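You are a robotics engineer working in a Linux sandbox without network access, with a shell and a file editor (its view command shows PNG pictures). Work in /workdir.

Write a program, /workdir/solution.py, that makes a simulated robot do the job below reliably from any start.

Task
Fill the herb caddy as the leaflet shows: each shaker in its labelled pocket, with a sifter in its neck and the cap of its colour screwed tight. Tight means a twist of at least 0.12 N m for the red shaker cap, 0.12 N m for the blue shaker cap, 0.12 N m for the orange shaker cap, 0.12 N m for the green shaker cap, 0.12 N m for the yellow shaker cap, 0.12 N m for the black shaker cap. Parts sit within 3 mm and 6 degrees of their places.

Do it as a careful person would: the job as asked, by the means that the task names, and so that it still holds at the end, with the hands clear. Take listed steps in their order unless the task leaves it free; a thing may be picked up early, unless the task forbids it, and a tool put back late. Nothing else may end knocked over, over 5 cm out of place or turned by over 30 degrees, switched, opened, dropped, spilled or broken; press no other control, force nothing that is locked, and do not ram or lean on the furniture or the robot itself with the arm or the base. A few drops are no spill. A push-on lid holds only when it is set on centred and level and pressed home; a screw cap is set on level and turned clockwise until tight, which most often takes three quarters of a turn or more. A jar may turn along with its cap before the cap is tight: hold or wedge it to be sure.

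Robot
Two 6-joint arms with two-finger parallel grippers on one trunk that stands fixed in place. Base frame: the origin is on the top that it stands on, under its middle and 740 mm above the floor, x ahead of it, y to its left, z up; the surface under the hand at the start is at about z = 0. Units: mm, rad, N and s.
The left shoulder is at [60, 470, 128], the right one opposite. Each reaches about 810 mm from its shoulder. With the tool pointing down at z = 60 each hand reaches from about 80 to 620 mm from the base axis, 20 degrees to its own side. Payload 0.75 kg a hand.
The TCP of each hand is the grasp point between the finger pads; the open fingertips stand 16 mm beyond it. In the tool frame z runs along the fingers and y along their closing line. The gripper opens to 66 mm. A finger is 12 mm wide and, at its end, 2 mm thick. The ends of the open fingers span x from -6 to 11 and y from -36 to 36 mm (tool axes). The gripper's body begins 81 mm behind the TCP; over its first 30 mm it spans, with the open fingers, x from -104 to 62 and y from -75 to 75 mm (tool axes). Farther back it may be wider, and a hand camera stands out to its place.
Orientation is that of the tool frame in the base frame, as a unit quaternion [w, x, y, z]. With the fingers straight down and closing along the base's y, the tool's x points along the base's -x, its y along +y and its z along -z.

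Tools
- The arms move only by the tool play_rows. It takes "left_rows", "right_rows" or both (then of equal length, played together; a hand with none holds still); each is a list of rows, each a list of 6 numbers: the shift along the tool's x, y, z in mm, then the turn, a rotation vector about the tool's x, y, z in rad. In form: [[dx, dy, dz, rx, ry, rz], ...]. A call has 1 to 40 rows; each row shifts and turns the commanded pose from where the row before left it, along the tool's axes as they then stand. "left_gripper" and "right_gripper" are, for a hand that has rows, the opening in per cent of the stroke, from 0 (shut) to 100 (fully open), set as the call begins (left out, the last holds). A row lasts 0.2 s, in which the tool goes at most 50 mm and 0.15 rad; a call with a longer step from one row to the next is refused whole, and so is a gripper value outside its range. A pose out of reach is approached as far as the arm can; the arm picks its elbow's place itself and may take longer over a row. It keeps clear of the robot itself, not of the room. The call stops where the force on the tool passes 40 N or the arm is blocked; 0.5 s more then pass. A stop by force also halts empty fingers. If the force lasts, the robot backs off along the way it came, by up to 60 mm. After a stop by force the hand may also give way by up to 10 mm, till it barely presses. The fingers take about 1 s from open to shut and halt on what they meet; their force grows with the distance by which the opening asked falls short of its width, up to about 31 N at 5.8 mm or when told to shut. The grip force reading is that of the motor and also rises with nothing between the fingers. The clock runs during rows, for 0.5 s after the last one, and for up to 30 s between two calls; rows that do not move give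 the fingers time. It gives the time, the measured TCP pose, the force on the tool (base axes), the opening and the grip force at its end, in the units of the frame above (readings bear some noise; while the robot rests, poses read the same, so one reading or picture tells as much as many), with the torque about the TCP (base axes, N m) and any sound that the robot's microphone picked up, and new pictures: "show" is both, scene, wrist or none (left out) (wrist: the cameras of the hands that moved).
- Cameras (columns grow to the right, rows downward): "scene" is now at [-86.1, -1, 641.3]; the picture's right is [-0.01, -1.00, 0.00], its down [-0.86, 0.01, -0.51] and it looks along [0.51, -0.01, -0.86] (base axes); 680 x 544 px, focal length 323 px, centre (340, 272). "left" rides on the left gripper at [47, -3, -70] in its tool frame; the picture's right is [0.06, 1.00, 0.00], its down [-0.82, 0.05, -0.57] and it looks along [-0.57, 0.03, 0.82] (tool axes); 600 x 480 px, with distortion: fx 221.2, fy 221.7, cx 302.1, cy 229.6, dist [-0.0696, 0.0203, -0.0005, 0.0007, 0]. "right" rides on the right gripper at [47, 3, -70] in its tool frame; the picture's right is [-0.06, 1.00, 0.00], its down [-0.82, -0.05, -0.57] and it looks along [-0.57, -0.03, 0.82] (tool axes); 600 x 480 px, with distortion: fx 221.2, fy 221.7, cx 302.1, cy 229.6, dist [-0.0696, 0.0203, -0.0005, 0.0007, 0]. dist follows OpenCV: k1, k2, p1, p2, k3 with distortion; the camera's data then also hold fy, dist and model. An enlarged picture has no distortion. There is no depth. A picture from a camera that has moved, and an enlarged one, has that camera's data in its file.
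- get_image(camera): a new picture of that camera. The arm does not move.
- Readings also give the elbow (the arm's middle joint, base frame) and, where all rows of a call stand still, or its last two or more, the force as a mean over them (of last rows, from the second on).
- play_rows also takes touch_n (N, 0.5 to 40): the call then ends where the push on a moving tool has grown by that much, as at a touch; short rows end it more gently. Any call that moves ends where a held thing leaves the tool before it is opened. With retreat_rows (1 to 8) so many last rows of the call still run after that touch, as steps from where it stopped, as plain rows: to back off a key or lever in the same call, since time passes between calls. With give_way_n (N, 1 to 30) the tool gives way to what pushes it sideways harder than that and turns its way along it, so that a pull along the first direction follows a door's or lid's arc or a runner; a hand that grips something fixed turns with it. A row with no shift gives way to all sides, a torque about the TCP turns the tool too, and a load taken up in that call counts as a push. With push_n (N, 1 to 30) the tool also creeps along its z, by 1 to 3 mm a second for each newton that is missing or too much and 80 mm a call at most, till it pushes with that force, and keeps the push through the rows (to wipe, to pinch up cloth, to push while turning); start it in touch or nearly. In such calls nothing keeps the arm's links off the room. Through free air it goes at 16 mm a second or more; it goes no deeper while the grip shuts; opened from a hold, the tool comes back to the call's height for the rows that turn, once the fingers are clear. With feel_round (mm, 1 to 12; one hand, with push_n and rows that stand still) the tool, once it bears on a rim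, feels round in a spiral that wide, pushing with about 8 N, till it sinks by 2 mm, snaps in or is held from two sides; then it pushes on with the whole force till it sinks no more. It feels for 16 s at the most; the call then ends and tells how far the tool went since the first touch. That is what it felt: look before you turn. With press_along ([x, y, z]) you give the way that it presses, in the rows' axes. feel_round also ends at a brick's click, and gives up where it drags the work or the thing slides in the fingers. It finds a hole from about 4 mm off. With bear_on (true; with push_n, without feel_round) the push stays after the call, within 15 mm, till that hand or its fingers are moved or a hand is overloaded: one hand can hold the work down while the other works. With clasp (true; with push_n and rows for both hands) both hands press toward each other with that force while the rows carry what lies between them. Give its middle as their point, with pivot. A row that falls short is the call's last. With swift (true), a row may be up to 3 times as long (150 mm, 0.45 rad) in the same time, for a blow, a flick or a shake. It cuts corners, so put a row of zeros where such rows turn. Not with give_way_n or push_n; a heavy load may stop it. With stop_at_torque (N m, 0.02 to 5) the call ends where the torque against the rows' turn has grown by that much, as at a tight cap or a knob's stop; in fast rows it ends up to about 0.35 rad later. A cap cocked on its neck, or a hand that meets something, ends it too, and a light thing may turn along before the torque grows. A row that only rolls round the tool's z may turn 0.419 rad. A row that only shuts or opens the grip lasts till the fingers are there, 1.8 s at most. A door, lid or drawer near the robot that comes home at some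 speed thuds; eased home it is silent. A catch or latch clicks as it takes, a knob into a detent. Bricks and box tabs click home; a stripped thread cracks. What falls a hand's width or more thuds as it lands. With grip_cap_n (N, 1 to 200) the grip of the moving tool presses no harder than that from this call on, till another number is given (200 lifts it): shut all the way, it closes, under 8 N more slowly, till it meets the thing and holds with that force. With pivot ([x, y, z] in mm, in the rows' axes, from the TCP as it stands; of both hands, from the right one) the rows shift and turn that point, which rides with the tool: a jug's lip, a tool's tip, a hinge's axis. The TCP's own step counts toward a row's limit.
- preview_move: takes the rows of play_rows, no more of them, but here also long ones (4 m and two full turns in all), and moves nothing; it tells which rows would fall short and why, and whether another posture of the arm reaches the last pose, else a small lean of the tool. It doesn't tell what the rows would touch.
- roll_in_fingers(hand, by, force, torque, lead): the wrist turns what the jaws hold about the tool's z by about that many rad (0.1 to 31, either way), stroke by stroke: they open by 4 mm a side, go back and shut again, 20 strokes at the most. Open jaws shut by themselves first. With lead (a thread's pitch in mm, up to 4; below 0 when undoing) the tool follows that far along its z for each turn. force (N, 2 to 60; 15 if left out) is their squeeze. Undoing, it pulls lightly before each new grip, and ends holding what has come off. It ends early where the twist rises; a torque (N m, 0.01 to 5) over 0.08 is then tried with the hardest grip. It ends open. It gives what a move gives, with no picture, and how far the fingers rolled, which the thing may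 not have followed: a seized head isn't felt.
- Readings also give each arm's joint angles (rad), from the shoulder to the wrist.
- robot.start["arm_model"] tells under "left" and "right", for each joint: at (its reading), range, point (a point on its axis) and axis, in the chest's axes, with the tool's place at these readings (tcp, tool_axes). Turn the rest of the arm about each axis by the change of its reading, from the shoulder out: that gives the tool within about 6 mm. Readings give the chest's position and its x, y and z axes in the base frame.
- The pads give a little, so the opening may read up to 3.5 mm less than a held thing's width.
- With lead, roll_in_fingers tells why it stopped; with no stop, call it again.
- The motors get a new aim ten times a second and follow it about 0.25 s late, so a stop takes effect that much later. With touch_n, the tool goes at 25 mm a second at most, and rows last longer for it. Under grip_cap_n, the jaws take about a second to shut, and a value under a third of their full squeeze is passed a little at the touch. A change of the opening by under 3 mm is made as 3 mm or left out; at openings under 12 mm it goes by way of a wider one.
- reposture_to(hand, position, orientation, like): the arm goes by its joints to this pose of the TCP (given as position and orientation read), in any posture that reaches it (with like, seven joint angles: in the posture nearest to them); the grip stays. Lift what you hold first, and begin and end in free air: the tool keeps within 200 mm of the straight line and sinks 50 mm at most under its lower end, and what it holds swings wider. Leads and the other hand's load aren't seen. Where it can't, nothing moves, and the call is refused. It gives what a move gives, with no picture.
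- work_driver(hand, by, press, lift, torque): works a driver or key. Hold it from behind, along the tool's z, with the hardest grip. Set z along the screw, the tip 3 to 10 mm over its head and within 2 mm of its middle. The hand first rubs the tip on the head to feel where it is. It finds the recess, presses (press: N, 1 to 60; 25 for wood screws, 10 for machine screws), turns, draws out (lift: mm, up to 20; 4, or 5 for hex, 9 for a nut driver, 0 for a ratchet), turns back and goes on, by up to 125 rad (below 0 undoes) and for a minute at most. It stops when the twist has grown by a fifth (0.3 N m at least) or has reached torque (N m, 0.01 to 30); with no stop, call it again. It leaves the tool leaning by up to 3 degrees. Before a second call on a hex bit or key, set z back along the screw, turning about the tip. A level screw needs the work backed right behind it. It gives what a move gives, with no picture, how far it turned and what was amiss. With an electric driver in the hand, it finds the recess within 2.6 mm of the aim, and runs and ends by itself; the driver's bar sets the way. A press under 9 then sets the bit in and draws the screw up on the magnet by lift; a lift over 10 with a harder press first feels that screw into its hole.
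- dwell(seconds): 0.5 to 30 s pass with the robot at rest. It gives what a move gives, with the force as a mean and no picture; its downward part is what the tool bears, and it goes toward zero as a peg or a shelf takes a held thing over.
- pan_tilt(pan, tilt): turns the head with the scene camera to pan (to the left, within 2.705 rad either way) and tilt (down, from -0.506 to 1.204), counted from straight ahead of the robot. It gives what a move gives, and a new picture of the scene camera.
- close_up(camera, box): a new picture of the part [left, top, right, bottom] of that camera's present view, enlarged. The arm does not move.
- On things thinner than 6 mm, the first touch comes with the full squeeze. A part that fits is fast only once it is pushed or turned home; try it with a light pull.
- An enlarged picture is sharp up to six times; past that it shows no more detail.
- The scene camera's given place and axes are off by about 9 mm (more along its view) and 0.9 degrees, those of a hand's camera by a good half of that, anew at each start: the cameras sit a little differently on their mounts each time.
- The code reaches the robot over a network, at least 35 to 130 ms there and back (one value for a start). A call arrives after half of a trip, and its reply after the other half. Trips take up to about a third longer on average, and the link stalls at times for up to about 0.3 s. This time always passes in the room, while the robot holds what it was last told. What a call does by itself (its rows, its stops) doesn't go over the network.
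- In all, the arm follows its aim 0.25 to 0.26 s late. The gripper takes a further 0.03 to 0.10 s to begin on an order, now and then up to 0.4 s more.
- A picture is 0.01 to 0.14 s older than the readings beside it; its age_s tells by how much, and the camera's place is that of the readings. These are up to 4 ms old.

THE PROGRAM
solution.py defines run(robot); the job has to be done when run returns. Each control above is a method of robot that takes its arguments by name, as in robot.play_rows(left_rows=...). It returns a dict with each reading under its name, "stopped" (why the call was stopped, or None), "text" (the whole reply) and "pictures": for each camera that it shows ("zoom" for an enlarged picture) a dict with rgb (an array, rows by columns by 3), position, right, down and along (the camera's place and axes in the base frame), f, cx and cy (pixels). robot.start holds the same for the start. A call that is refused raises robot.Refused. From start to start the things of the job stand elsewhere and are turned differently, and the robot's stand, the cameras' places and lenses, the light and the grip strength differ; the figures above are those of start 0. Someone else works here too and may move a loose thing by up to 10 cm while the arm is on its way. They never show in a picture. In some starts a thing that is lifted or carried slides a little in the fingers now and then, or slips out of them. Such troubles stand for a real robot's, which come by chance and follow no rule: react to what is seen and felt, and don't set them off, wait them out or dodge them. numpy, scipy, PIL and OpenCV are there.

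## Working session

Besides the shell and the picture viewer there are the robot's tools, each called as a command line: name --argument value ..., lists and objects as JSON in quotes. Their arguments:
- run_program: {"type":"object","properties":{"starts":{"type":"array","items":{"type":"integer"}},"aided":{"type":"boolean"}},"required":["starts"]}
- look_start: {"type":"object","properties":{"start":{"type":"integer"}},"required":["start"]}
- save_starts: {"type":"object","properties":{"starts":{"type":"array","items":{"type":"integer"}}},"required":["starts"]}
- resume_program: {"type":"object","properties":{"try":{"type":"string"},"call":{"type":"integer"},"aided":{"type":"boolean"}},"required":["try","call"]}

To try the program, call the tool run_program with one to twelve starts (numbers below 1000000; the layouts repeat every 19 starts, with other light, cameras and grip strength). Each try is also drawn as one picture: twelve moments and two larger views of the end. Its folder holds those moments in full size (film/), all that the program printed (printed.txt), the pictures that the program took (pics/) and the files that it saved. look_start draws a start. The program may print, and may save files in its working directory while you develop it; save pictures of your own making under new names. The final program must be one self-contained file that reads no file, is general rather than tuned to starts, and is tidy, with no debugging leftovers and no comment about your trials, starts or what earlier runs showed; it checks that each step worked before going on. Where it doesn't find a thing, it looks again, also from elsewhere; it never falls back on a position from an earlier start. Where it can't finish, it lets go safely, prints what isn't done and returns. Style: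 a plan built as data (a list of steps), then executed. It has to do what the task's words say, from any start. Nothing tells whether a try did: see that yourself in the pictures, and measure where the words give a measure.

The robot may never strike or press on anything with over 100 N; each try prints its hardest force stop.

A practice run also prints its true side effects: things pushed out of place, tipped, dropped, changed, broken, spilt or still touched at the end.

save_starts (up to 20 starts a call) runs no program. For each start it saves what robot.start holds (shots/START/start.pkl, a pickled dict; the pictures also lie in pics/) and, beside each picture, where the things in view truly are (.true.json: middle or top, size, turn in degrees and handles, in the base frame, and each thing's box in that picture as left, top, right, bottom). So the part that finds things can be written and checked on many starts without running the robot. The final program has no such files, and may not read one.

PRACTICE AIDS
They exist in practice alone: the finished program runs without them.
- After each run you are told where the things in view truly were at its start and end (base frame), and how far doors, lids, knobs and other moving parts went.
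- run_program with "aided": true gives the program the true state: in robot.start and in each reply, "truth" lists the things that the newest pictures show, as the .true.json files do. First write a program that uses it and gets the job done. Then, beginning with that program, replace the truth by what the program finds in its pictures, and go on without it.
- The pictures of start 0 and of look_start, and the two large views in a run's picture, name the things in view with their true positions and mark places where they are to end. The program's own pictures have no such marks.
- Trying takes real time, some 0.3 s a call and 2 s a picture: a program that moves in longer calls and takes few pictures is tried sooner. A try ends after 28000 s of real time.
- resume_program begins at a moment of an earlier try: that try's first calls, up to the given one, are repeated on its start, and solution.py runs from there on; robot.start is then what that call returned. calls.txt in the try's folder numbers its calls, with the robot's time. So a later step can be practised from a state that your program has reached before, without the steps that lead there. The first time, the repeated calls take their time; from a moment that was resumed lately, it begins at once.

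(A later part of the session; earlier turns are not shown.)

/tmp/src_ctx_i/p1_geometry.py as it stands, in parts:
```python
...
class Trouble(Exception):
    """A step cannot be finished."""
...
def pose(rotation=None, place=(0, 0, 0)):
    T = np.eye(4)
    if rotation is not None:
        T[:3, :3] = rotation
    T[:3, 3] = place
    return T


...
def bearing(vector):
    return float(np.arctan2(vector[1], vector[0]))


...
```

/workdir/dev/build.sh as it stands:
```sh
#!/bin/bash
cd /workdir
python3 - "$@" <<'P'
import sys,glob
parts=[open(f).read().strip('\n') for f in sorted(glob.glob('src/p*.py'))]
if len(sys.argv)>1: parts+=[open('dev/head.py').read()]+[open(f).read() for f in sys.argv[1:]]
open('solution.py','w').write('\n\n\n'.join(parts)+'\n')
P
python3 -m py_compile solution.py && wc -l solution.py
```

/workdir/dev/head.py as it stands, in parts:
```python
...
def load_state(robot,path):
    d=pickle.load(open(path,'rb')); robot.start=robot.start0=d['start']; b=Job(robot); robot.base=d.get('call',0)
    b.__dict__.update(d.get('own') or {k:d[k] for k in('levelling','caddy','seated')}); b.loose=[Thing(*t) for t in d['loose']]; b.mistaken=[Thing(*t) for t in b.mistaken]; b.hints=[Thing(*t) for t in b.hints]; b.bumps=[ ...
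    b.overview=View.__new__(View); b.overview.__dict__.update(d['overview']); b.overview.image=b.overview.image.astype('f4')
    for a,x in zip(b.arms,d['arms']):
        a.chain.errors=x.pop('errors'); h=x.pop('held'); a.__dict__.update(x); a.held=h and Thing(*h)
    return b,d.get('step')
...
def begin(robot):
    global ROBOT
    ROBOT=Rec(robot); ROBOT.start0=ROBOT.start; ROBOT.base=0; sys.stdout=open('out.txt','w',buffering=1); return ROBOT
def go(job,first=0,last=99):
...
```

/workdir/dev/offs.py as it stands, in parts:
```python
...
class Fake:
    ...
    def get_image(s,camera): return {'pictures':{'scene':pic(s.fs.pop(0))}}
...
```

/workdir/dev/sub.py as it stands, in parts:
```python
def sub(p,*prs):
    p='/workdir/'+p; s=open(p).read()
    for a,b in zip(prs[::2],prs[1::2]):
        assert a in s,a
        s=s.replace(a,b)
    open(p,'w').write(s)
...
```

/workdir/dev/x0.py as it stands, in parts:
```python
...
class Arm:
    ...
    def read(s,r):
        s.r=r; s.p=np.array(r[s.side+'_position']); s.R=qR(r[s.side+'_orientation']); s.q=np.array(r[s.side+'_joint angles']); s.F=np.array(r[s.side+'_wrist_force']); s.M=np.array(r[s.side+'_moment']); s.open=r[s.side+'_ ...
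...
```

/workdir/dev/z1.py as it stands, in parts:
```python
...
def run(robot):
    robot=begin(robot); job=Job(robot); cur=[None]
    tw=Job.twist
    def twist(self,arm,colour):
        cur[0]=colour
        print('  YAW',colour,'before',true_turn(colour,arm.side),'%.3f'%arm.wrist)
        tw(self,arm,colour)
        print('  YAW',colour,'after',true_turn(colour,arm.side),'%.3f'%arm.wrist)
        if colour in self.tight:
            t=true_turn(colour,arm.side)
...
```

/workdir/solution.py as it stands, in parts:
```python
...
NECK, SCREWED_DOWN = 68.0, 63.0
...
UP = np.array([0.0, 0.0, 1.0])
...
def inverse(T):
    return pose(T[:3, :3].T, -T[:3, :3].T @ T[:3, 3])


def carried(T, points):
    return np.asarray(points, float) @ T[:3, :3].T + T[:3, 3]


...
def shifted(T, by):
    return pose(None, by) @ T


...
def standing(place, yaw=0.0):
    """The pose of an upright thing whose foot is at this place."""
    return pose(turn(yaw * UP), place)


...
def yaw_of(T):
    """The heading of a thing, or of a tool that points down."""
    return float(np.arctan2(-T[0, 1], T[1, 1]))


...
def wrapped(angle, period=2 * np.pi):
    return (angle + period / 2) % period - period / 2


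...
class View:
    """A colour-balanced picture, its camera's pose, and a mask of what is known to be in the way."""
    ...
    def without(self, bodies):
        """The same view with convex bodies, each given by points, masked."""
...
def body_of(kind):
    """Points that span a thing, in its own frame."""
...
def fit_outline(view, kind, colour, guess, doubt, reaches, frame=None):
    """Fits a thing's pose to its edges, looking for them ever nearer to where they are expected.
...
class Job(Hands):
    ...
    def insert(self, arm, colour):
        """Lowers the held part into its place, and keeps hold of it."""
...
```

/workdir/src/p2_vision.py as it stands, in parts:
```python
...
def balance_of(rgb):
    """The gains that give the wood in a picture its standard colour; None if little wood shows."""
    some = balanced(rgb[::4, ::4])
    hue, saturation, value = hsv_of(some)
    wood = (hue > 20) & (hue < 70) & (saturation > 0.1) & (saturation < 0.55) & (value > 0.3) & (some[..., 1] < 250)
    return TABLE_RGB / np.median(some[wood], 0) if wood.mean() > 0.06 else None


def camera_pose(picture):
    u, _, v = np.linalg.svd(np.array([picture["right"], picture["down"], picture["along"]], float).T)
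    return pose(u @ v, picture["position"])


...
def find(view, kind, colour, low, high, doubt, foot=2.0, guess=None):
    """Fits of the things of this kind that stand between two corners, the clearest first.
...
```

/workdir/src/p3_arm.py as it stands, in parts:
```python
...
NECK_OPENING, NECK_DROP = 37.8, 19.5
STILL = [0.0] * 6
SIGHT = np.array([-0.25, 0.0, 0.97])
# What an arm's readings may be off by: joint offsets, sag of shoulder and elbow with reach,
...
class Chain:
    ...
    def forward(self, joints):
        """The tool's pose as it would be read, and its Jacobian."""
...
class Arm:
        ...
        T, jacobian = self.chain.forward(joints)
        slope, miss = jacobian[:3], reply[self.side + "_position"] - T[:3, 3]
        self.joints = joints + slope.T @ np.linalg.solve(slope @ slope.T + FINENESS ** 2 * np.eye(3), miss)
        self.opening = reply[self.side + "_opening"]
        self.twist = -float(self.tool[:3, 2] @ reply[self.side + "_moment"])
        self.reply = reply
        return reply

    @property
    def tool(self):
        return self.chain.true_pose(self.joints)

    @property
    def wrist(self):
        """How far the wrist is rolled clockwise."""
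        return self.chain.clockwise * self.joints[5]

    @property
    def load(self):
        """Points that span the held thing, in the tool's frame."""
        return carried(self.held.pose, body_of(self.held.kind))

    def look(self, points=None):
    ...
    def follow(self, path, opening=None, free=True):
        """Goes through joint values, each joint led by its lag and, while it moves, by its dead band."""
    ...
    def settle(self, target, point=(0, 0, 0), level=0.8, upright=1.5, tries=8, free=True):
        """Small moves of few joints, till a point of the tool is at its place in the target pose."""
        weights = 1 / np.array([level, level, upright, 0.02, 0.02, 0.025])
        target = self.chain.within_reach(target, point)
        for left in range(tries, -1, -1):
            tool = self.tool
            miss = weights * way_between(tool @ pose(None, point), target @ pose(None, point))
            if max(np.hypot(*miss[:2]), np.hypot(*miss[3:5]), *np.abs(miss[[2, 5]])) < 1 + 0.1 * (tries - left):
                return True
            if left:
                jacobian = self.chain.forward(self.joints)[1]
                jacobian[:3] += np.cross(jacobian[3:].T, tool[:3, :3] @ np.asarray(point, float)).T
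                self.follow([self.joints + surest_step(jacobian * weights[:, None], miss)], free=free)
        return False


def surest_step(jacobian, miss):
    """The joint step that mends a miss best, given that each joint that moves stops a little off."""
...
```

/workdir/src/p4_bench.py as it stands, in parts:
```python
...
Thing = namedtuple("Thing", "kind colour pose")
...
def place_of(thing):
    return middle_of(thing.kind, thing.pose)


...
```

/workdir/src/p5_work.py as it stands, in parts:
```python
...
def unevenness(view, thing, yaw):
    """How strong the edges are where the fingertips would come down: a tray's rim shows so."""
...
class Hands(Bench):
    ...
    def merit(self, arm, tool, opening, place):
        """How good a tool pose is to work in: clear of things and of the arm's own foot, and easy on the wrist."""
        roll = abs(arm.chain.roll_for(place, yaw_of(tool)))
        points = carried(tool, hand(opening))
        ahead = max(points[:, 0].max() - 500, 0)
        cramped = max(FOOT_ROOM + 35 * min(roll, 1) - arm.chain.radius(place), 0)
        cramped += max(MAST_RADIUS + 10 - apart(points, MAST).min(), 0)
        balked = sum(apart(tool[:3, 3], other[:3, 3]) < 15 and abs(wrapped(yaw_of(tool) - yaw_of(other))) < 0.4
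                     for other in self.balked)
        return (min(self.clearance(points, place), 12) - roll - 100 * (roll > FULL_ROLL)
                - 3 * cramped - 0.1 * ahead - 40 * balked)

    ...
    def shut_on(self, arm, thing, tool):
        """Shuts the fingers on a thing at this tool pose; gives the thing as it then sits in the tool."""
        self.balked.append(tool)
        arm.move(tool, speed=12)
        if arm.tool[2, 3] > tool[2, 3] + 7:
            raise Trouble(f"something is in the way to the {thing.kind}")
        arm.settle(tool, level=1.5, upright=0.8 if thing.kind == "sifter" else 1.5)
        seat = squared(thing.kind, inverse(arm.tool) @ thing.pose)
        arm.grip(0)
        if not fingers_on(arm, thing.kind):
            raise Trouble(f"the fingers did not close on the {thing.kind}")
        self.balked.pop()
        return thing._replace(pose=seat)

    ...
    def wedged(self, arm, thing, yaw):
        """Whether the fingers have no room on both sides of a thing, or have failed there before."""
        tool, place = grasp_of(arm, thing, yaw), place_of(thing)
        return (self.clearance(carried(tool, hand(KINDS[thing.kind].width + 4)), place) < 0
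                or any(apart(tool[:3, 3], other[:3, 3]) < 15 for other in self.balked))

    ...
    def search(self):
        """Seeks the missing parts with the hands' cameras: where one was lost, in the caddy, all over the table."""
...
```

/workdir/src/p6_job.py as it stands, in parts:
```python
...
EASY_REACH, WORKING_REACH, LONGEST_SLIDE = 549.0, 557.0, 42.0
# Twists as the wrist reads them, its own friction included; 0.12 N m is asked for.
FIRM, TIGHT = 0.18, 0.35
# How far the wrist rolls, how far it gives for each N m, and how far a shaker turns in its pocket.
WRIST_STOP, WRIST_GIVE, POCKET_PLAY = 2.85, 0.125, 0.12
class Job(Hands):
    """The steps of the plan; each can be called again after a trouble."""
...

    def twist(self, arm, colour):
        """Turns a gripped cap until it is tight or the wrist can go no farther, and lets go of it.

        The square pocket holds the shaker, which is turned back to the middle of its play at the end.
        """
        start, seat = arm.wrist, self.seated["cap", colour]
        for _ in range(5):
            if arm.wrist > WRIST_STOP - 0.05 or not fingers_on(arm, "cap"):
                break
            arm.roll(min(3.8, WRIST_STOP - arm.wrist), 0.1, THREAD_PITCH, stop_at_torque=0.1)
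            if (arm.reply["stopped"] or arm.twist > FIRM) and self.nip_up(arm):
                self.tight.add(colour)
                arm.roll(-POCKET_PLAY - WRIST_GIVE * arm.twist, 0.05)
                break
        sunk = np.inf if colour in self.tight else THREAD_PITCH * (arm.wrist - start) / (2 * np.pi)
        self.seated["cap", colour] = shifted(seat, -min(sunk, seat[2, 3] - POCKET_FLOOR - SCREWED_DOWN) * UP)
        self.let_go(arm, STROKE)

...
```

```bash
cd /workdir && cat runs/066_start310/printed.txt | paste - - - | cut -c1-200
```

```text
tight (-1.215, 0.56) jar -7 rel 8	 back (-1.218, 0.42) jar -8 rel 9	 back (-1.218, 0.38) jar -8 rel 9
 back (-1.216, 0.18) jar -7 rel 8	 back (-1.213, 0.09) jar -7 rel 8	 back (-1.208, 0.02) jar -7 rel 8
 back (-1.201, -0.06) jar -7 rel 9	 back (-1.178, 0.0) jar -5 rel 8	 back (-1.164, -0.02) jar -5 rel 9
 back (-1.148, -0.01) jar -4 rel 9	 back (-1.134, -0.03) jar -3 rel 8	 back (-1.121, -0.01) jar -2 rel 8
 back (-1.107, -0.02) jar -1 rel 8	 back (-1.093, -0.04) jar 0 rel 8	 back (-1.079, -0.01) jar 0 rel 9
 back (-1.066, -0.06) jar 1 rel 8	 back (-1.047, -0.08) jar 2 rel 8	 back (-1.037, -0.07) jar 3 rel 8
 back (-1.016, -0.04) jar 4 rel 8	 back (-1.005, -0.05) jar 5 rel 8	 back (-0.995, -0.07) jar 5 rel 9
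 back (-0.983, -0.12) jar 6 rel 8	 back (-0.981, -0.21) jar 6 rel 8	 back (-0.942, -0.04) jar 6 rel 10
 back (-0.932, -0.02) jar 6 rel 11	 back (-0.909, -0.01) jar 6 rel 12	 back (-0.899, -0.07) jar 6 rel 13
 back (-0.887, -0.04) jar 6 rel 14	 back (-0.866, -0.09) jar 6 rel 15	 back (-0.852, -0.05) jar 6 rel 16
 back (-0.84, 0.0) jar 6 rel 16	 back (-0.826, -0.06) jar 6 rel 17	 back (-0.813, -0.04) jar 6 rel 18
 back (-0.791, -0.06) jar 6 rel 19	 back (-0.78, -0.04) jar 6 rel 20	 fore (-0.782, 0.06) jar 6 rel 20
 fore (-0.806, 0.06) jar 5 rel 19	 fore (-0.827, -0.01) jar 5 rel 18	 fore (-0.85, 0.06) jar 5 rel 17
 fore (-0.862, 0.0) jar 5 rel 16	 fore (-0.885, 0.03) jar 5 rel 15	 fore (-0.908, 0.01) jar 4 rel 14
 fore (-0.923, 0.03) jar 4 rel 13	 fore (-0.949, 0.0) jar 3 rel 13	 fore (-0.967, 0.01) jar 2 rel 13
 fore (-0.99, 0.0) jar 0 rel 14	 fore (-1.009, 0.0) jar -1 rel 14	 fore (-1.028, 0.06) jar -1 rel 12
 fore (-1.047, 0.03) jar -1 rel 11	 fore (-1.068, 0.07) jar -1 rel 10	 fore (-1.087, 0.06) jar -1 rel 9
 fore (-1.11, 0.01) jar -2 rel 9	 fore (-1.131, 0.0) jar -3 rel 9	 fore (-1.152, 0.0) jar -4 rel 8
 fore (-1.164, 0.03) jar -5 rel 9	 fore (-1.187, 0.03) jar -6 rel 8	 fore (-1.201, 0.11) jar -7 rel 9
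 fore (-1.204, 0.24) jar -7 rel 8	 fore (-1.21, 0.3) jar -7 rel 8	 fore (-1.215, 0.46) jar -7 rel 8
 back (-1.216, 0.37) jar -7 rel 8	 back (-1.216, 0.3) jar -7 rel 8	 back (-1.215, 0.21) jar -7 rel 8
 back (-1.21, 0.04) jar -7 rel 8	 back (-1.203, -0.06) jar -7 rel 9	 back (-1.183, 0.0) jar -6 rel 9
 back (-1.164, -0.05) jar -5 rel 9	 back (-1.159, -0.01) jar -4 rel 8	 back (-1.141, -0.01) jar -3 rel 8
 back (-1.126, 0.01) jar -2 rel 8	 back (-1.11, -0.01) jar -1 rel 8	 back (-1.093, -0.04) jar -1 rel 9
 back (-1.075, 0.03) jar 1 rel 8	 back (-1.065, 0.02) jar 1 rel 8	 back (-1.049, 0.02) jar 2 rel 8
 back (-1.033, -0.02) jar 3 rel 8	 back (-1.021, -0.01) jar 4 rel 8	 back (-1.007, -0.02) jar 4 rel 9
 back (-0.993, 0.0) jar 5 rel 8	 back (-0.984, -0.07) jar 6 rel 8	 back (-0.977, -0.2) jar 6 rel 8
 back (-0.946, -0.06) jar 6 rel 10	 back (-0.932, -0.05) jar 6 rel 11	 back (-0.918, -0.07) jar 6 rel 12
 back (-0.901, -0.02) jar 5 rel 14	 back (-0.887, -0.05) jar 5 rel 14	 back (-0.874, -0.01) jar 6 rel 14
 back (-0.857, -0.03) jar 6 rel 15	 back (-0.845, -0.02) jar 6 rel 16	 back (-0.826, 0.01) jar 6 rel 17
```

```bash
cd /workdir && dev/build.sh && cat > dev/z3.py <<'P'
import sys,glob,pickle,numpy as np
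sys.path.insert(0,'/workdir')
from solution import *
from multiprocessing import Pool
def load(f):
    d=pickle.load(open(f,'rb')); v=View.__new__(View); v.__dict__.update(d['view']); v.image=v.image.astype('f4'); v.clear=v.clear.astype('f4'); return d,v
def one(f):
    d,v=load(f); sh=d['shaker']; cad=d['caddy']; out=[]
    v=v.without([carried(shifted(sh,SCREWED_DOWN*UP),body_of('cap'))])
    for off in (-0.06,0.06):
        g=standing(sh[:3,3],yaw_of(cad)+off)
        fit=fit_outline(v,'shaker',d['colour'],g,(1.5,1.5,.5,.004,.004,.15),(3,2.5,2,1.5,1.2,.8))
        out.append((np.degrees(wrapped(yaw_of(inverse(cad)@fit.pose),np.pi/2))-d['true'][0],fit.seen,fit.count,np.degrees(np.sqrt(np.linalg.inv(fit.firmness+np.diag(1/np.array((1.5,1.5,.5,.004,.004,.15))**2))[5,5]))))
    return f,out
if __name__=='__main__':
    R=Pool(4).map(one,sorted(glob.glob('runs/063_*/sq_*.pkl')))
    for f,o in R: print(f[9:],' | '.join('%5.1f s%.2f n%3d sd%.1f'%x for x in o))
P
python3 dev/z3.py
```

```text
2220 solution.py
start310/sq_black.pkl  -1.0 s0.68 n 38 sd0.2 |  -0.7 s0.83 n 40 sd0.2
start310/sq_blue.pkl  -1.1 s0.83 n 48 sd0.2 |  -1.1 s0.86 n 50 sd0.2
start310/sq_green.pkl -10.0 s0.19 n 11 sd0.6 |   3.7 s0.26 n 12 sd0.5
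start310/sq_orange.pkl  -0.3 s0.96 n 44 sd0.2 |  -0.4 s0.96 n 44 sd0.2
start310/sq_red.pkl   0.1 s0.83 n 50 sd0.2 |   0.2 s0.73 n 44 sd0.2
start310/sq_yellow.pkl  -0.6 s0.94 n 47 sd0.2 |  -0.6 s0.92 n 47 sd0.2
start320/sq_black.pkl  -0.0 s0.67 n 44 sd0.2 |  -0.1 s0.67 n 44 sd0.3
start320/sq_blue.pkl  -0.3 s0.24 n 17 sd0.3 |   7.6 s0.20 n 12 sd0.7
start320/sq_green.pkl  -0.3 s0.81 n 42 sd0.2 |  -0.2 s0.81 n 42 sd0.2
start320/sq_orange.pkl   0.3 s0.83 n 49 sd0.2 |   0.2 s0.89 n 51 sd0.2
start320/sq_red.pkl  -0.1 s0.56 n 33 sd0.4 |   0.1 s0.56 n 33 sd0.3
start320/sq_yellow.pkl  -0.3 s0.84 n 49 sd0.2 |  -0.2 s0.84 n 49 sd0.2
start321/sq_black.pkl   0.7 s0.62 n 38 sd0.2 |   0.3 s0.69 n 42 sd0.2
start321/sq_blue.pkl  -0.1 s0.65 n 41 sd0.5 |   0.2 s0.73 n 45 sd0.5
start321/sq_green.pkl  -0.8 s0.47 n 27 sd0.3 |   0.2 s0.54 n 30 sd0.3
start321/sq_orange.pkl  -0.5 s0.88 n 42 sd0.2 |  -0.4 s0.79 n 38 sd0.1
start321/sq_red.pkl   0.8 s0.60 n 36 sd0.3 |   1.1 s0.58 n 35 sd0.3
start321/sq_yellow.pkl   0.1 s0.81 n 51 sd0.2 |   0.1 s0.83 n 52 sd0.2
start322/sq_black.pkl  -0.3 s0.69 n 43 sd0.3 |  -0.2 s0.71 n 42 sd0.2
start322/sq_blue.pkl   0.9 s0.67 n 30 sd0.2 |   1.6 s0.64 n 29 sd0.2
start322/sq_green.pkl  -0.4 s0.54 n 32 sd0.2 |  -0.3 s0.60 n 35 sd0.2
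start322/sq_orange.pkl   0.2 s0.53 n 27 sd0.4 |   1.3 s0.65 n 34 sd0.2
start322/sq_red.pkl   0.3 s0.84 n 52 sd0.2 |   0.4 s0.75 n 45 sd0.2
start322/sq_yellow.pkl  -4.7 s0.52 n 28 sd0.4 |   5.8 s0.49 n 28 sd0.4
start323/sq_black.pkl -10.4 s0.65 n 39 sd0.3 |   1.7 s0.66 n 40 sd0.2
start323/sq_blue.pkl  -0.9 s0.53 n 17 sd0.3 |  -0.3 s0.57 n 17 sd0.2
start323/sq_green.pkl   0.3 s0.80 n 53 sd0.3 |   0.3 s0.82 n 54 sd0.3
start323/sq_orange.pkl   0.1 s1.00 n 28 sd0.4 |  -0.4 s0.87 n 26 sd0.4
start323/sq_red.pkl  -1.6 s0.63 n 19 sd0.4 |  -1.9 s0.59 n 17 sd0.3
start323/sq_yellow.pkl  -0.1 s0.82 n 49 sd0.2 |  -0.1 s0.82 n 49 sd0.2
start324/sq_black.pkl  -0.4 s0.78 n 46 sd0.2 |   0.4 s0.65 n 36 sd0.2
start324/sq_blue.pkl   0.5 s0.83 n 50 sd0.2 |   0.8 s0.85 n 51 sd0.2
start324/sq_green.pkl  -0.2 s0.84 n 42 sd0.2 |  -0.1 s0.82 n 41 sd0.2
start324/sq_orange.pkl  -0.4 s0.59 n 38 sd0.2 |  -0.1 s0.58 n 37 sd0.3
start324/sq_red.pkl   0.2 s0.81 n 48 sd0.2 |   0.2 s0.83 n 49 sd0.2
start324/sq_yellow.pkl  -0.8 s0.79 n 46 sd0.2 |  -1.0 s0.73 n 43 sd0.2
start325/sq_black.pkl   0.6 s0.71 n 44 sd0.2 |   0.8 s0.74 n 46 sd0.3
start325/sq_blue.pkl  -0.1 s0.82 n 54 sd0.2 |  -0.2 s0.86 n 57 sd0.2
start325/sq_green.pkl   0.2 s0.85 n 45 sd0.2 |   0.3 s0.83 n 44 sd0.2
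start325/sq_orange.pkl   0.2 s0.92 n 44 sd0.2 |   0.3 s0.90 n 43 sd0.2
start325/sq_red.pkl   0.6 s0.82 n 41 sd0.2 |   0.6 s0.88 n 43 sd0.2
start325/sq_yellow.pkl   0.6 s0.78 n 47 sd0.2 |   0.8 s0.73 n 43 sd0.2
start326/sq_black.pkl  -0.2 s0.79 n 42 sd0.2 |  -0.2 s0.79 n 41 sd0.2
start326/sq_blue.pkl  -0.9 s0.90 n 46 sd0.2 |  -0.8 s0.92 n 47 sd0.2
start326/sq_green.pkl   0.0 s0.22 n 13 sd0.5 |   1.5 s0.25 n 14 sd0.6
start326/sq_orange.pkl   0.4 s0.82 n 47 sd0.2 |   0.4 s0.78 n 45 sd0.2
start326/sq_red.pkl   0.0 s0.87 n 53 sd0.3 |  -0.2 s0.88 n 52 sd0.3
start326/sq_yellow.pkl  -1.2 s0.46 n 26 sd0.3 |   0.5 s0.41 n 24 sd0.3
start327/sq_black.pkl  -0.1 s0.65 n 39 sd0.2 |   0.1 s0.64 n 38 sd0.2
start327/sq_blue.pkl  -0.3 s0.79 n 42 sd0.2 |  -0.2 s0.78 n 42 sd0.2
start327/sq_green.pkl  -1.2 s0.76 n 47 sd0.3 |  -1.1 s0.79 n 49 sd0.3
start327/sq_orange.pkl  -4.9 s0.39 n 21 sd0.7 |  10.1 s0.45 n 28 sd0.4
start327/sq_red.pkl  -1.0 s0.57 n 29 sd0.3 |  -0.9 s0.51 n 26 sd0.4
start327/sq_yellow.pkl  -1.0 s0.88 n 50 sd0.2 |  -0.9 s0.86 n 49 sd0.2
start328/sq_black.pkl  -0.5 s0.69 n 40 sd0.3 |   0.9 s0.67 n 40 sd0.2
start328/sq_blue.pkl   0.0 s0.82 n 31 sd0.2 |   0.0 s0.84 n 32 sd0.2
start328/sq_green.pkl  -0.6 s0.57 n 30 sd0.3 |  -0.6 s0.48 n 26 sd0.3
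start328/sq_orange.pkl  -0.2 s0.78 n 36 sd0.3 |   2.1 s0.76 n 35 sd0.5
start328/sq_red.pkl  -0.1 s0.86 n 43 sd0.2 |  -0.0 s0.84 n 42 sd0.2
start328/sq_yellow.pkl   0.5 s0.87 n 47 sd0.2 |   0.6 s0.92 n 49 sd0.2
```

```bash
cd /workdir && cat > solution.py <<'P'
def run(robot):
    def rel():
        p=robot.get_image(camera='left'); T={t['name']:t for t in p['truth']}
        j,c=T['salt shaker']['yaw'],T['blue shaker cap']['yaw']
        return 'jar %.0f rel %.0f'%((j-179+180)%360-180,(c-j+180)%360-180)
    S=[0.0]*6
    def roll(a,n=1):
        r=robot.play_rows(left_rows=[[0,0,0,0,0,a/n]]*n+[S]); return r['left_joint angles'][6],r['left_moment'][2]
    for i in range(11): q=roll(0.025)
    for level in (0.2,0.33,0.5,0.7,0.33):
        for i in range(60):
            q=roll(0.01 if q[0]<-1.17 else 0.04)
            if q[1]>level and q[0]<-1.19: break
        print('tight',q,rel())
        q=roll(-0.125*q[1]); L=[q]
        for i in range(7): q=roll(-0.008); L.append(q)
        print('  free',L,rel())
        q=roll(-0.13,4); L=[q]
        for i in range(24):
            q=roll(-0.005); L.append(q)
            if q[0]>-0.95: break
        print('  undo',L,rel())
P
```

```text
(no output)
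```

resume_program --try "062_start310" --call 894 --aided true

```text
start 310: the program ran to its end; ended at 1554 s after 240 calls; force stops 0; side effects: hs salt cap is still touched; picture: runs/067_start310/film.png
truly, at the start (base frame, mm): bamboo herb caddy middle [352.0, -29.0, 17.0], turned 178.0 degrees; garlic shaker middle [431.0, 326.0, 41.0], turned -92.0 degrees; white sifter middle [285.0, 317.0, 11.0], turned -87.0 degrees; oregano shaker middle [435.0, 254.0, 41.0], turned -83.0 degrees; white sifter middle [289.0, 245.0, 11.0], turned -87.0 degrees; salt shaker middle [439.0, 182.0, 41.0], turned -79.0 degrees; white sifter middle [294.0, 173.0, 11.0], turned -87.0 degrees; chilli shaker middle [449.0, -226.0, 41.0], turned -93.0 degrees; white sifter middle [303.0, -231.0, 11.0], turned -88.0 degrees; pepper shaker middle [452.0, -298.0, 41.0], turned -84.0 degrees; white sifter middle [306.0, -303.0, 11.0], turned -88.0 degrees; seasoning shaker middle [454.0, -370.0, 41.0], turned -80.0 degrees; white sifter middle [288.0, -362.0, 11.0], turned 40.0 degrees; red shaker cap middle [358.0, 321.0, 15.0], turned -87.0 degrees; blue shaker cap middle [362.0, 250.0, 15.0], turned -87.0 degrees; orange shaker cap middle [366.0, 178.0, 15.0], turned -87.0 degrees
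truly, at the end (base frame, mm): bamboo herb caddy middle [332.0, -63.0, 17.0], turned 178.0 degrees; garlic shaker middle [409.0, -35.0, 49.0], turned 178.0 degrees; white sifter middle [408.0, -34.0, 87.0], turned -151.0 degrees; oregano shaker middle [407.0, -116.0, 49.0], turned 178.0 degrees; white sifter middle [333.0, -32.0, 87.0], turned -151.0 degrees; salt shaker middle [257.0, -29.0, 49.0], turned -176.0 degrees; chilli shaker middle [331.0, -114.0, 49.0], turned 177.0 degrees; pepper shaker middle [334.0, -32.0, 49.0], turned 179.0 degrees; seasoning shaker middle [255.0, -111.0, 49.0], turned -2.0 degrees; red shaker cap middle [331.0, -114.0, 86.0], turned -134.0 degrees; blue shaker cap middle [257.0, -29.0, 86.0], turned -163.0 degrees; orange shaker cap middle [255.0, -111.0, 86.0], turned -149.0 degrees; green shaker cap middle [407.0, -116.0, 86.0], turned -93.0 degrees; yellow shaker cap middle [379.0, -301.0, 15.0], turned -88.0 degrees; black shaker cap middle [381.0, -373.0, 15.0], turned -88.0 degrees; second steel tray middle [378.0, -301.0, 6.0], turned -88.0 degrees
1.016, -0.05), (-1.004, -0.03), (-1.004, -0.05), (-1.0, -0.06), (-0.991, -0.06), (-0.99, -0.01), (-0.984, -0.12), (-0.983, -0.11), (-0.981, -0.12), (-0.981, -0.16), (-0.977, -0.22), (-0.976, -0.2), (-0.974, -0.22), (-0.946, -0.04)] jar 6 rel 10
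tight (-1.206, 0.37) jar -7 rel 8
  free [(-1.204, 0.06), (-1.199, -0.05), (-1.196, -0.04), (-1.185, -0.03), (-1.182, -0.05), (-1.169, -0.02), (-1.154, -0.01), (-1.145, -0.02)] jar -4 rel 9
  undo [(-1.016, -0.01), (-1.016, -0.04), (-1.007, -0.03), (-1.004, -0.04), (-1.004, -0.02), (-0.997, 0.01), (-0.991, -0.02), (-0.988, -0.06), (-0.986, -0.03), (-0.979, -0.07), (-0.977, -0.09), (-0.976, -0.15), (-0.976, -0.17), (-0.974, -0.25), (-0.972, -0.21), (-0.942, -0.06)] jar 6 rel 10
tight (-1.229, 0.57) jar -8 rel 8
  free [(-1.223, 0.11), (-1.216, 0.0), (-1.213, 0.01), (-1.21, -0.01), (-1.199, -0.01), (-1.19, -0.01), (-1.18, 0.01), (-1.169, -0.02)] jar -5 rel 8
  undo [(-1.045, -0.01), (-1.037, -0.03), (-1.037, -0.05), (-1.031, -0.05), (-1.023, 0.0), (-1.023, -0.04), (-1.018, -0.06), (-1.011, -0.04), (-1.005, -0.05), (-1.005, -0.01), (-1.0, -0.02), (-0.998, -0.06), (-0.991, -0.1), (-0.991, -0.07), (-0.99, -0.15), (-0.988, -0.14), (-0.986, -0.25), (-0.984, -0.22), (-0.981, -0.22), (-0.949, -0.09)] jar 5 rel 11
tight (-1.281, 0.74) jar -8 rel 8
  free [(-1.272, 0.01), (-1.264, 0.02), (-1.258, 0.04), (-1.255, -0.03), (-1.244, -0.03), (-1.236, 0.01), (-1.225, -0.01), (-1.216, -0.05)] jar -5 rel 8
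  undo [(-1.096, -0.05), (-1.089, -0.07), (-1.084, -0.1), (-1.077, -0.07), (-1.075, -0.02), (-1.066, 0.02), (-1.059, -0.03), (-1.059, -0.05), (-1.054, -0.01), (-1.049, -0.02), (-1.047, -0.05), (-1.044, -0.07), (-1.038, -0.14), (-1.038, -0.16), (-1.035, -0.13), (-1.033, -0.21), (-1.031, -0.23), (-1.028, -0.21), (-1.026, -0.26), (-0.993, -0.05), (-0.993, -0.04), (-0.986, -0.06), (-0.976, -0.04), (-0.972, -0.02), (-0.969, -0.08)] jar 5 rel 12
tight (-1.26, 0.45) jar -8 rel 9
  free [(-1.255, -0.04), (-1.248, -0.09), (-1.239, -0.02), (-1.23, -0.01), (-1.22, -0.01), (-1.211, 0.01), (-1.203, 0.0), (-1.194, 0.04)] jar -4 rel 8
  undo [(-1.065, 0.01), (-1.056, 0.0), (-1.056, -0.05), (-1.049, -0.01), (-1.047, 0.0), (-1.044, -0.06), (-1.04, -0.07), (-1.038, -0.11), (-1.033, -0.15), (-1.03, -0.11), (-1.028, -0.14), (-1.026, -0.15), (-1.025, -0.14), (-1.023, -0.23), (-1.019, -0.26), (-1.016, -0.24), (-0.983, -0.04), (-0.983, -0.07), (-0.974, -0.05), (-0.974, 0.0), (-0.969, -0.06), (-0.962, -0.02), (-0.955, -0.04), (-0.948, -0.05)] jar 5 rel 13
```

```bash
cd /workdir && cat runs/067_start310/printed.txt
```

```text
tight (-1.206, 0.25) jar -7 rel 8
  free [(-1.206, 0.08), (-1.203, 0.03), (-1.196, -0.1), (-1.189, 0.0), (-1.183, -0.03), (-1.176, 0.0), (-1.169, -0.02), (-1.161, 0.0)] jar -4 rel 8
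  undo [(-1.03, -0.03), (-1.028, -0.03), (-1.026, -0.01), (-1.016, -0.05), (-1.016, -0.05), (-1.004, -0.03), (-1.004, -0.05), (-1.0, -0.06), (-0.991, -0.06), (-0.99, -0.01), (-0.984, -0.12), (-0.983, -0.11), (-0.981, -0.12), (-0.981, -0.16), (-0.977, -0.22), (-0.976, -0.2), (-0.974, -0.22), (-0.946, -0.04)] jar 6 rel 10
tight (-1.206, 0.37) jar -7 rel 8
  free [(-1.204, 0.06), (-1.199, -0.05), (-1.196, -0.04), (-1.185, -0.03), (-1.182, -0.05), (-1.169, -0.02), (-1.154, -0.01), (-1.145, -0.02)] jar -4 rel 9
  undo [(-1.016, -0.01), (-1.016, -0.04), (-1.007, -0.03), (-1.004, -0.04), (-1.004, -0.02), (-0.997, 0.01), (-0.991, -0.02), (-0.988, -0.06), (-0.986, -0.03), (-0.979, -0.07), (-0.977, -0.09), (-0.976, -0.15), (-0.976, -0.17), (-0.974, -0.25), (-0.972, -0.21), (-0.942, -0.06)] jar 6 rel 10
tight (-1.229, 0.57) jar -8 rel 8
  free [(-1.223, 0.11), (-1.216, 0.0), (-1.213, 0.01), (-1.21, -0.01), (-1.199, -0.01), (-1.19, -0.01), (-1.18, 0.01), (-1.169, -0.02)] jar -5 rel 8
  undo [(-1.045, -0.01), (-1.037, -0.03), (-1.037, -0.05), (-1.031, -0.05), (-1.023, 0.0), (-1.023, -0.04), (-1.018, -0.06), (-1.011, -0.04), (-1.005, -0.05), (-1.005, -0.01), (-1.0, -0.02), (-0.998, -0.06), (-0.991, -0.1), (-0.991, -0.07), (-0.99, -0.15), (-0.988, -0.14), (-0.986, -0.25), (-0.984, -0.22), (-0.981, -0.22), (-0.949, -0.09)] jar 5 rel 11
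tight (-1.281, 0.74) jar -8 rel 8
  free [(-1.272, 0.01), (-1.264, 0.02), (-1.258, 0.04), (-1.255, -0.03), (-1.244, -0.03), (-1.236, 0.01), (-1.225, -0.01), (-1.216, -0.05)] jar -5 rel 8
  undo [(-1.096, -0.05), (-1.089, -0.07), (-1.084, -0.1), (-1.077, -0.07), (-1.075, -0.02), (-1.066, 0.02), (-1.059, -0.03), (-1.059, -0.05), (-1.054, -0.01), (-1.049, -0.02), (-1.047, -0.05), (-1.044, -0.07), (-1.038, -0.14), (-1.038, -0.16), (-1.035, -0.13), (-1.033, -0.21), (-1.031, -0.23), (-1.028, -0.21), (-1.026, -0.26), (-0.993, -0.05), (-0.993, -0.04), (-0.986, -0.06), (-0.976, -0.04), (-0.972, -0.02), (-0.969, -0.08)] jar 5 rel 12
tight (-1.26, 0.45) jar -8 rel 9
  free [(-1.255, -0.04), (-1.248, -0.09), (-1.239, -0.02), (-1.23, -0.01), (-1.22, -0.01), (-1.211, 0.01), (-1.203, 0.0), (-1.194, 0.04)] jar -4 rel 8
  undo [(-1.065, 0.01), (-1.056, 0.0), (-1.056, -0.05), (-1.049, -0.01), (-1.047, 0.0), (-1.044, -0.06), (-1.04, -0.07), (-1.038, -0.11), (-1.033, -0.15), (-1.03, -0.11), (-1.028, -0.14), (-1.026, -0.15), (-1.025, -0.14), (-1.023, -0.23), (-1.019, -0.26), (-1.016, -0.24), (-0.983, -0.04), (-0.983, -0.07), (-0.974, -0.05), (-0.974, 0.0), (-0.969, -0.06), (-0.962, -0.02), (-0.955, -0.04), (-0.948, -0.05)] jar 5 rel 13
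```

```bash
cd /workdir && python3 - <<'P'
import glob,re,numpy as np
F=[]
for f in sorted(glob.glob('runs/06[23]_*/moves.txt'))+sorted(glob.glob('runs/05[0-4]_*/moves.txt')):
    L=[l for l in open(f) if l.split()[0].isdigit()]
    for i,l in enumerate(L):
        if "gripper': 0.0}" in l:
            n=int(l.split()[0]); j=i-1
            while j>0 and int(L[j].split()[0])==n-1:
                m=re.search(r'F \[(.*?)\]',L[j]); v=[float(x) for x in m[1].split(',')]
                F.append((v[2],np.hypot(*v[:2]),f,n-1)); n-=1; j-=1
z=np.array([x[0] for x in F]); print(len(z),np.percentile(z,[0,1,50,99,99.5,100]))
for x in sorted(F)[-30:]: print(x)
P
```

```text
1824 [-5.8   -4.8    2.6    7.31  16.008 47.4  ]
(4.5, np.float64(1.7029386365926402), 'runs/062_start304/moves.txt', 543)
(4.5, np.float64(2.3086792761230392), 'runs/052_start157/moves.txt', 530)
(4.6, np.float64(0.7), 'runs/062_start304/moves.txt', 483)
(4.6, np.float64(1.044030650891055), 'runs/052_start147/moves.txt', 706)
(4.6, np.float64(1.1704699910719627), 'runs/054_start159/moves.txt', 514)
(4.6, np.float64(1.8973665961010275), 'runs/052_start153/moves.txt', 489)
(4.7, np.float64(0.41231056256176607), 'runs/054_start166/moves.txt', 503)
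(4.7, np.float64(1.8110770276274835), 'runs/054_start166/moves.txt', 293)
(4.8, np.float64(2.220360331117452), 'runs/052_start149/moves.txt', 124)
(4.9, np.float64(1.3601470508735445), 'runs/052_start157/moves.txt', 353)
(5.0, np.float64(0.41231056256176607), 'runs/062_start308/moves.txt', 448)
(8.0, np.float64(1.9849433241279208), 'runs/063_start325/moves.txt', 478)
(8.3, np.float64(2.1633307652783937), 'runs/063_start325/moves.txt', 480)
(10.1, np.float64(1.414213562373095), 'runs/063_start325/moves.txt', 474)
(10.3, np.float64(1.40356688476182), 'runs/063_start325/moves.txt', 472)
(11.7, np.float64(1.7029386365926402), 'runs/063_start325/moves.txt', 482)
(13.0, np.float64(2.473863375370596), 'runs/063_start325/moves.txt', 479)
(13.2, np.float64(1.6492422502470643), 'runs/063_start325/moves.txt', 477)
(15.1, np.float64(1.2165525060596438), 'runs/063_start325/moves.txt', 481)
(15.3, np.float64(2.80178514522438), 'runs/063_start325/moves.txt', 473)
(16.1, np.float64(0.9848857801796105), 'runs/063_start326/moves.txt', 249)
(17.2, np.float64(1.8788294228055935), 'runs/052_start145/moves.txt', 229)
(17.8, np.float64(2.9966648127543394), 'runs/052_start158/moves.txt', 154)
(18.4, np.float64(3.605551275463989), 'runs/063_start325/moves.txt', 475)
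(20.0, np.float64(2.5942243542145693), 'runs/052_start147/moves.txt', 299)
(21.8, np.float64(6.9231495722683905), 'runs/062_start147/moves.txt', 299)
(23.4, np.float64(4.517742799230607), 'runs/063_start328/moves.txt', 256)
(39.9, np.float64(6.992138442565336), 'runs/063_start325/moves.txt', 469)
(46.2, np.float64(3.5014282800023193), 'runs/063_start325/moves.txt', 471)
(47.4, np.float64(13.223085872821065), 'runs/063_start325/moves.txt', 470)
```

```bash
cd /workdir && dev/build.sh && cat > dev/z4.py <<'P'
import sys,glob,pickle,json,numpy as np
sys.path.insert(0,'/workdir')
from solution import *
from PIL import Image
np.set_printoptions(precision=2,suppress=True,linewidth=220)
def view_of(f):
    d=json.load(open(f+'.json')); d['rgb']=np.array(Image.open(f+'.png').convert('RGB')); g=balance_of(d['rgb'])
    return View(d,camera_pose(d),np.ones(3) if g is None else g)
v=view_of('runs/063_start325/pics/509_zoom')
fit=find(v,'sifter',None,(140,-430),(220,-350),(15,15,15,.1,.1,.2),0)[0]
th=Thing('sifter',None,fit.pose); print(fit.pose[:3,3],fit.seen)
b=bearing(place_of(th)-np.array([60,-470,0]))
for r in np.arange(-90,91,15): print(r,round(unevenness(v,th,b+np.radians(r)),3))
P
python3 dev/z4.py
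```

```text
2220 solution.py
[ 170.59 -388.55   -7.22] 1.0
-90 0.367
-75 0.25
-60 0.094
-45 0.029
-30 0.021
-15 0.028
0 0.058
15 0.19
30 0.27
45 0.208
60 0.18
75 0.33
90 0.382
```

```bash
cd /workdir && for x in 063_start326:249 063_start328:256 062_start147:299 052_start158:154; do d=${x%:*}; n=${x#*:}; echo == $d; awk -v n=$n '$1>=n-2 && $1<=n+3' runs/$d/moves.txt | cut -c1-170; grep -E "#($((n-1))|$((n-2))|$((n-3)))\$|pick.*-$((n+5))\$" runs/$d/out.txt | cut -c1-170; done
```

```text
== 063_start326
247 435.7 play left 6 {} [91.9, 175.5, 38.9] q7 -1.555 F [-1.1, 2.2, 0.8] Mz -0.02 op 41.3 32.6  
248 436.9 play left 3 {} [91.2, 174.3, 30.4] q7 -1.555 F [-0.5, -1.0, 2.8] Mz 0.02 op 41.3 32.6  
249 438.3 play left 4 {} [91.6, 174.3, 25.3] q7 -1.56 F [-0.4, 0.9, 16.1] Mz 0.03 op 41.3 33.3  
250 439.3 play left 2 {} [91.6, 174.3, 25.3] q7 -1.56 F [-0.2, -0.2, 1.1] Mz -0.04 op 41.3 33.3  
251 440.2 play left 1 {'left_gripper': 73.18181818181819} [91.6, 174.3, 25.3] q7 -1.56 F [-0.1, -0.7, -0.1] Mz 0.01 op 48.4 0.0  
252 442.8 play left 10 {} [83.3, 168.7, 27.3] q7 -0.754 F [2.4, 5.3, 1.1] Mz -0.07 op 48.4 0.0  
      see shaker blue w8 [ 0.9  0.5 -0.7 -0.   0.3  0.4] s0.93 n83 #246
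== 063_start328
254 437.9 play right 6 {} [37.6, -189.0, 40.8] q7 1.588 F [0.5, -2.1, 0.7] Mz -0.06 op 41.3 32.5  
255 439.1 play right 3 {} [37.7, -187.5, 32.1] q7 1.588 F [0.7, 0.7, 2.4] Mz -0.05 op 41.3 33.0  
256 440.8 play right 5 {} [37.8, -186.8, 28.7] q7 1.588 F [-0.4, -4.5, 23.4] Mz -0.06 op 41.3 33.0  
257 441.8 play right 2 {} [37.9, -187.0, 28.8] q7 1.587 F [0.2, -2.7, -2.7] Mz 0.01 op 41.3 33.0  
258 442.8 play right 1 {'right_gripper': 73.18181818181819} [38.1, -186.8, 28.9] q7 1.585 F [-1.5, 2.7, -1.5] Mz 0.0 op 48.4 0.0  
259 446.2 play right 14 {} [29.9, -184.8, 34.4] q7 2.513 F [3.0, -4.8, 2.6] Mz 0.07 op 48.4 0.0  
      see shaker blue w8 [-1.2  0.5  0.2  1.   0.6  0.9] s0.82 n50 #253
== 062_start147
297 521.2 play right 6 {} [19.4, -225.4, 38.8] q7 1.674 F [-0.3, -0.2, 2.4] Mz 0.01 op 41.3 32.2  
298 522.4 play right 3 {} [19.3, -225.6, 29.9] q7 1.676 F [0.5, 1.1, 2.9] Mz 0.0 op 41.3 33.2  
299 524.1 play right 5 {} [19.5, -225.5, 26.2] q7 1.674 F [1.3, -6.8, 21.8] Mz 0.05 op 41.3 32.7  
300 525.1 play right 2 {} [19.6, -225.4, 26.1] q7 1.674 F [-0.2, 1.5, -4.8] Mz -0.01 op 41.3 33.0  
301 526.4 play right 1 {'right_gripper': 73.18181818181819} [19.7, -225.2, 26.3] q7 1.674 F [-0.1, -1.3, -2.9] Mz -0.03 op 48.2 0.0  
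302 529.8 play right 14 {} [6.8, -221.0, 30.2] q7 2.679 F [4.2, -4.4, 1.2] Mz 0.04 op 48.2 0.1  
      see shaker black w8 [-0.   0.4  1.2  0.5  0.1  0.7] s0.74 n48 #296
== 052_start158
152 265.6 play left 6 {} [106.9, 202.7, 40.1] q7 -1.712 F [-1.2, 0.9, 2.0] Mz 0.01 op 41.6 19.8  
153 266.8 play left 3 {} [107.2, 202.5, 31.4] q7 -1.714 F [-0.3, -0.5, 2.0] Mz -0.01 op 41.6 20.4  
154 268.5 play left 5 {} [106.9, 202.5, 26.7] q7 -1.712 F [1.3, 2.7, 17.8] Mz 0.0 op 41.6 19.7  
155 269.5 play left 2 {} [107.1, 202.7, 26.7] q7 -1.716 F [-0.6, -0.6, -3.3] Mz -0.01 op 41.6 19.7  
156 270.5 play left 1 {'left_gripper': 73.63636363636364} [107.1, 203.7, 26.8] q7 -1.714 F [-0.3, 1.1, -3.8] Mz -0.04 op 48.6 0.0  
157 274.0 play left 14 {} [112.0, 212.4, 22.2] q7 -2.641 F [-3.1, 3.6, 1.8] Mz 0.03 op 48.6 0.1  
      see shaker green w8 [-1.4  0.6 -1.6  0.4 -1.5 -1.1] s0.87 n52 #151
```

```bash
cd /workdir && cat > /tmp/ed.py <<'P'
import sys; sys.path.insert(0,'dev')
from sub import sub
sub('src/p3_arm.py','''STILL = [0.0] * 6
''','''# An upward force that is more than the joints' friction.
BEARING = 15.0
STILL = [0.0] * 6
''','''    @property
    def load(self):''','''    @property
    def bears(self):
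        """Whether the hand is felt to press down on something."""
        return bool(self.reply["stopped"]) or self.reply[self.side + "_wrist_force"][2] > BEARING

    @property
    def load(self):''','''        """Small moves of few joints, till a point of the tool is at its place in the target pose."""''',
'''        """Small moves of few joints, till a point of the tool is at its place in the target pose or is held up."""''',
'''            if left:
                jacobian = self.chain.forward(self.joints)[1]
                jacobian[:3] += np.cross(jacobian[3:].T, tool[:3, :3] @ np.asarray(point, float)).T
                self.follow([self.joints + surest_step(jacobian * weights[:, None], miss)], free=free)
        return False
''','''            if not left or self.bears and miss[2] < 0:
                return False
            jacobian = self.chain.forward(self.joints)[1]
            jacobian[:3] += np.cross(jacobian[3:].T, tool[:3, :3] @ np.asarray(point, float)).T
            self.follow([self.joints + surest_step(jacobian * weights[:, None], miss)], free=free)
''')
sub('src/p5_work.py','''        if arm.tool[2, 3] > tool[2, 3] + 7:
            raise Trouble(f"something is in the way to the {thing.kind}")
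        arm.settle(tool, level=1.5, upright=0.8 if thing.kind == "sifter" else 1.5)
''','''        if arm.tool[2, 3] < tool[2, 3] + 7:
            arm.settle(tool, level=1.5, upright=0.8 if thing.kind == "sifter" else 1.5)
        if arm.tool[2, 3] > tool[2, 3] + (1 if arm.bears else 7):
            raise Trouble(f"something is in the way to the {thing.kind}")
''','40 * balked','70 * balked')
sub('src/p6_job.py','''# Twists as the wrist reads them, its own friction included; 0.12 N m is asked for.
FIRM, TIGHT = 0.18, 0.35
''','''# Twists as the wrist reads them, its own friction included: 0.12 N m is asked for, and a gentle one undoes no cap.
GENTLE, FIRM, TIGHT = 0.12, 0.18, 0.35
''','''    def twist(self, arm, colour):
        """Turns a gripped cap until it is tight or the wrist can go no farther, and lets go of it.

        The square pocket holds the shaker, which is turned back to the middle of its play at the end.
        """
''','''    def ease_back(self, arm):
        """Turns a shaker by its tight cap back to the middle of its play, gently as long as it is wedged."""
        start = arm.wrist
        arm.roll(-WRIST_GIVE * arm.twist, 0.025)
        for _ in range(25):
            if arm.wrist < start - POCKET_PLAY / 3:
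                arm.roll(start - POCKET_PLAY - arm.wrist, 0.025)
                return
            arm.roll(-0.008 if arm.twist > -GENTLE else 0.0, 0.025)

    def twist(self, arm, colour):
        """Turns a gripped cap until it is tight or the wrist can go no farther; the square pocket holds the shaker."""
''','''                arm.roll(-POCKET_PLAY - WRIST_GIVE * arm.twist, 0.05)
''','''                self.ease_back(arm)
''')
P
python3 /tmp/ed.py; grep -n "settle(" src/*.py; grep -l load_state dev/*.py | tail -3; cat dev/x1.py; for d in runs/063_*; do echo $d $(grep -E '^[a-z]' $d/out.txt); done
```

```text
src/p3_arm.py:357:    def settle(self, target, point=(0, 0, 0), level=0.8, upright=1.5, tries=8, free=True):
src/p5_work.py:93:            arm.settle(tool, level=1.5, upright=0.8 if thing.kind == "sifter" else 1.5)
src/p5_work.py:118:            arm.settle(tool @ pose(None, miss[2] * UP), level=1.5, upright=2.5, tries=3)
src/p6_job.py:161:        arm.settle(hover, arm.held.pose[:3, 3], level=0.6)
dev/e6.py
dev/e8.py
dev/head.py
# offline: does examine keep standing caps standing?
from h1 import *
from multiprocessing import Pool
def live(d):
    v=View.__new__(View); v.__dict__.update(d['view']); v.image=v.image.astype('f4'); v.clear=v.clear.astype('f4'); return v
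def one(d):
    out=[]
    for x in build(d,'cap'):
        if x['type']!='examine': continue
        v=live(x); p=x['guess'][:3,3]; c=x['colour']
        fit=find_tipped(v,'cap',c,x['guess'],20,STANDING)
        F=[f for f in find_fallen(v,'cap',c,p[:2]-30,p[:2]+30,FALLEN,2.0) if slant_of(f.pose)>1 and -6<bottom_of('cap',f.pose)<22]
        out.append((x['name'],c,fit and round(fit.seen,2),fit and round(backing(fit)),F and (round(backing(F[0])/backing(fit),2) if fit else None,round(np.degrees(slant_of(F[0].pose))))))
    return out
if __name__=='__main__':
    R=sum(Pool(2).map(one,sorted(glob.glob('runs/041_*'))),[])
    R.sort(key=lambda r:-(r[4] and r[4][0] or 0))
    print(len(R)); [print(r) for r in R[:12]]
runs/063_start310 stand the yellow shaker in its pocket: the part has slipped from the fingers
runs/063_start320
runs/063_start321
runs/063_start322
runs/063_start323 stand the red shaker in its pocket: the part has slipped from the fingers stand the yellow shaker in its pocket: the shaker has slid down in the fingers put a sifter in the red shaker: the part has gone from under the hand
runs/063_start324
runs/063_start325 put a sifter in the orange shaker: the part has gone from under the hand put a sifter in the black shaker: the fingers did not close on the sifter
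runs/063_start326 stand the blue shaker in its pocket: the part has slipped from the fingers stand the blue shaker in its pocket: the part has gone from under the hand
runs/063_start327 stand the blue shaker in its pocket: the part is not where it was
runs/063_start328 stand the blue shaker in its pocket: the part has slipped from the fingers
```

```bash
cd /workdir && cat > /tmp/ed.py <<'P'
import sys; sys.path.insert(0,'dev')
from sub import sub
sub('src/p3_arm.py','tries=8, free=True):','tries=8):','''            if max(np.hypot(*miss[:2]), np.hypot(*miss[3:5]), *np.abs(miss[[2, 5]])) < 1 + 0.1 * (tries - left):
                return True
            if not left or self.bears and miss[2] < 0:
                return False
''','''            worst = max(np.hypot(*miss[:2]), np.hypot(*miss[3:5]), *np.abs(miss[[2, 5]]))
            if worst < 1 + 0.1 * done or self.bears and miss[2] < 0:
                return
''','for left in range(tries, -1, -1):','for done in range(tries):','miss)], free=free)','miss)])')
P
python3 /tmp/ed.py; sed -n 355,372p src/p3_arm.py
python3 - <<'P'
s=open('/workdir/dev/z1.py').read()
s=s.replace("robot=begin(robot); job=Job(robot); cur=[None]","robot=begin(robot); job,first=load_state(robot,'/workdir/runs/063_start325/state_14.pkl'); cur=[None]").replace("    go(job)\n","    go(job,first,18)\n")
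open('/workdir/dev/z5.py','w').write(s)
P
dev/build.sh dev/z5.py
```

```text
        self.follow([self.hinged(self.joints, -depth * share) for share in (0.5, 1)], free=False)

    def settle(self, target, point=(0, 0, 0), level=0.8, upright=1.5, tries=8):
        """Small moves of few joints, till a point of the tool is at its place in the target pose or is held up."""
        weights = 1 / np.array([level, level, upright, 0.02, 0.02, 0.025])
        target = self.chain.within_reach(target, point)
        for done in range(tries):
            tool = self.tool
            miss = weights * way_between(tool @ pose(None, point), target @ pose(None, point))
            worst = max(np.hypot(*miss[:2]), np.hypot(*miss[3:5]), *np.abs(miss[[2, 5]]))
            if worst < 1 + 0.1 * done or self.bears and miss[2] < 0:
                return
            jacobian = self.chain.forward(self.joints)[1]
            jacobian[:3] += np.cross(jacobian[3:].T, tool[:3, :3] @ np.asarray(point, float)).T
            self.follow([self.joints + surest_step(jacobian * weights[:, None], miss)])


def surest_step(jacobian, miss):
2390 solution.py
```

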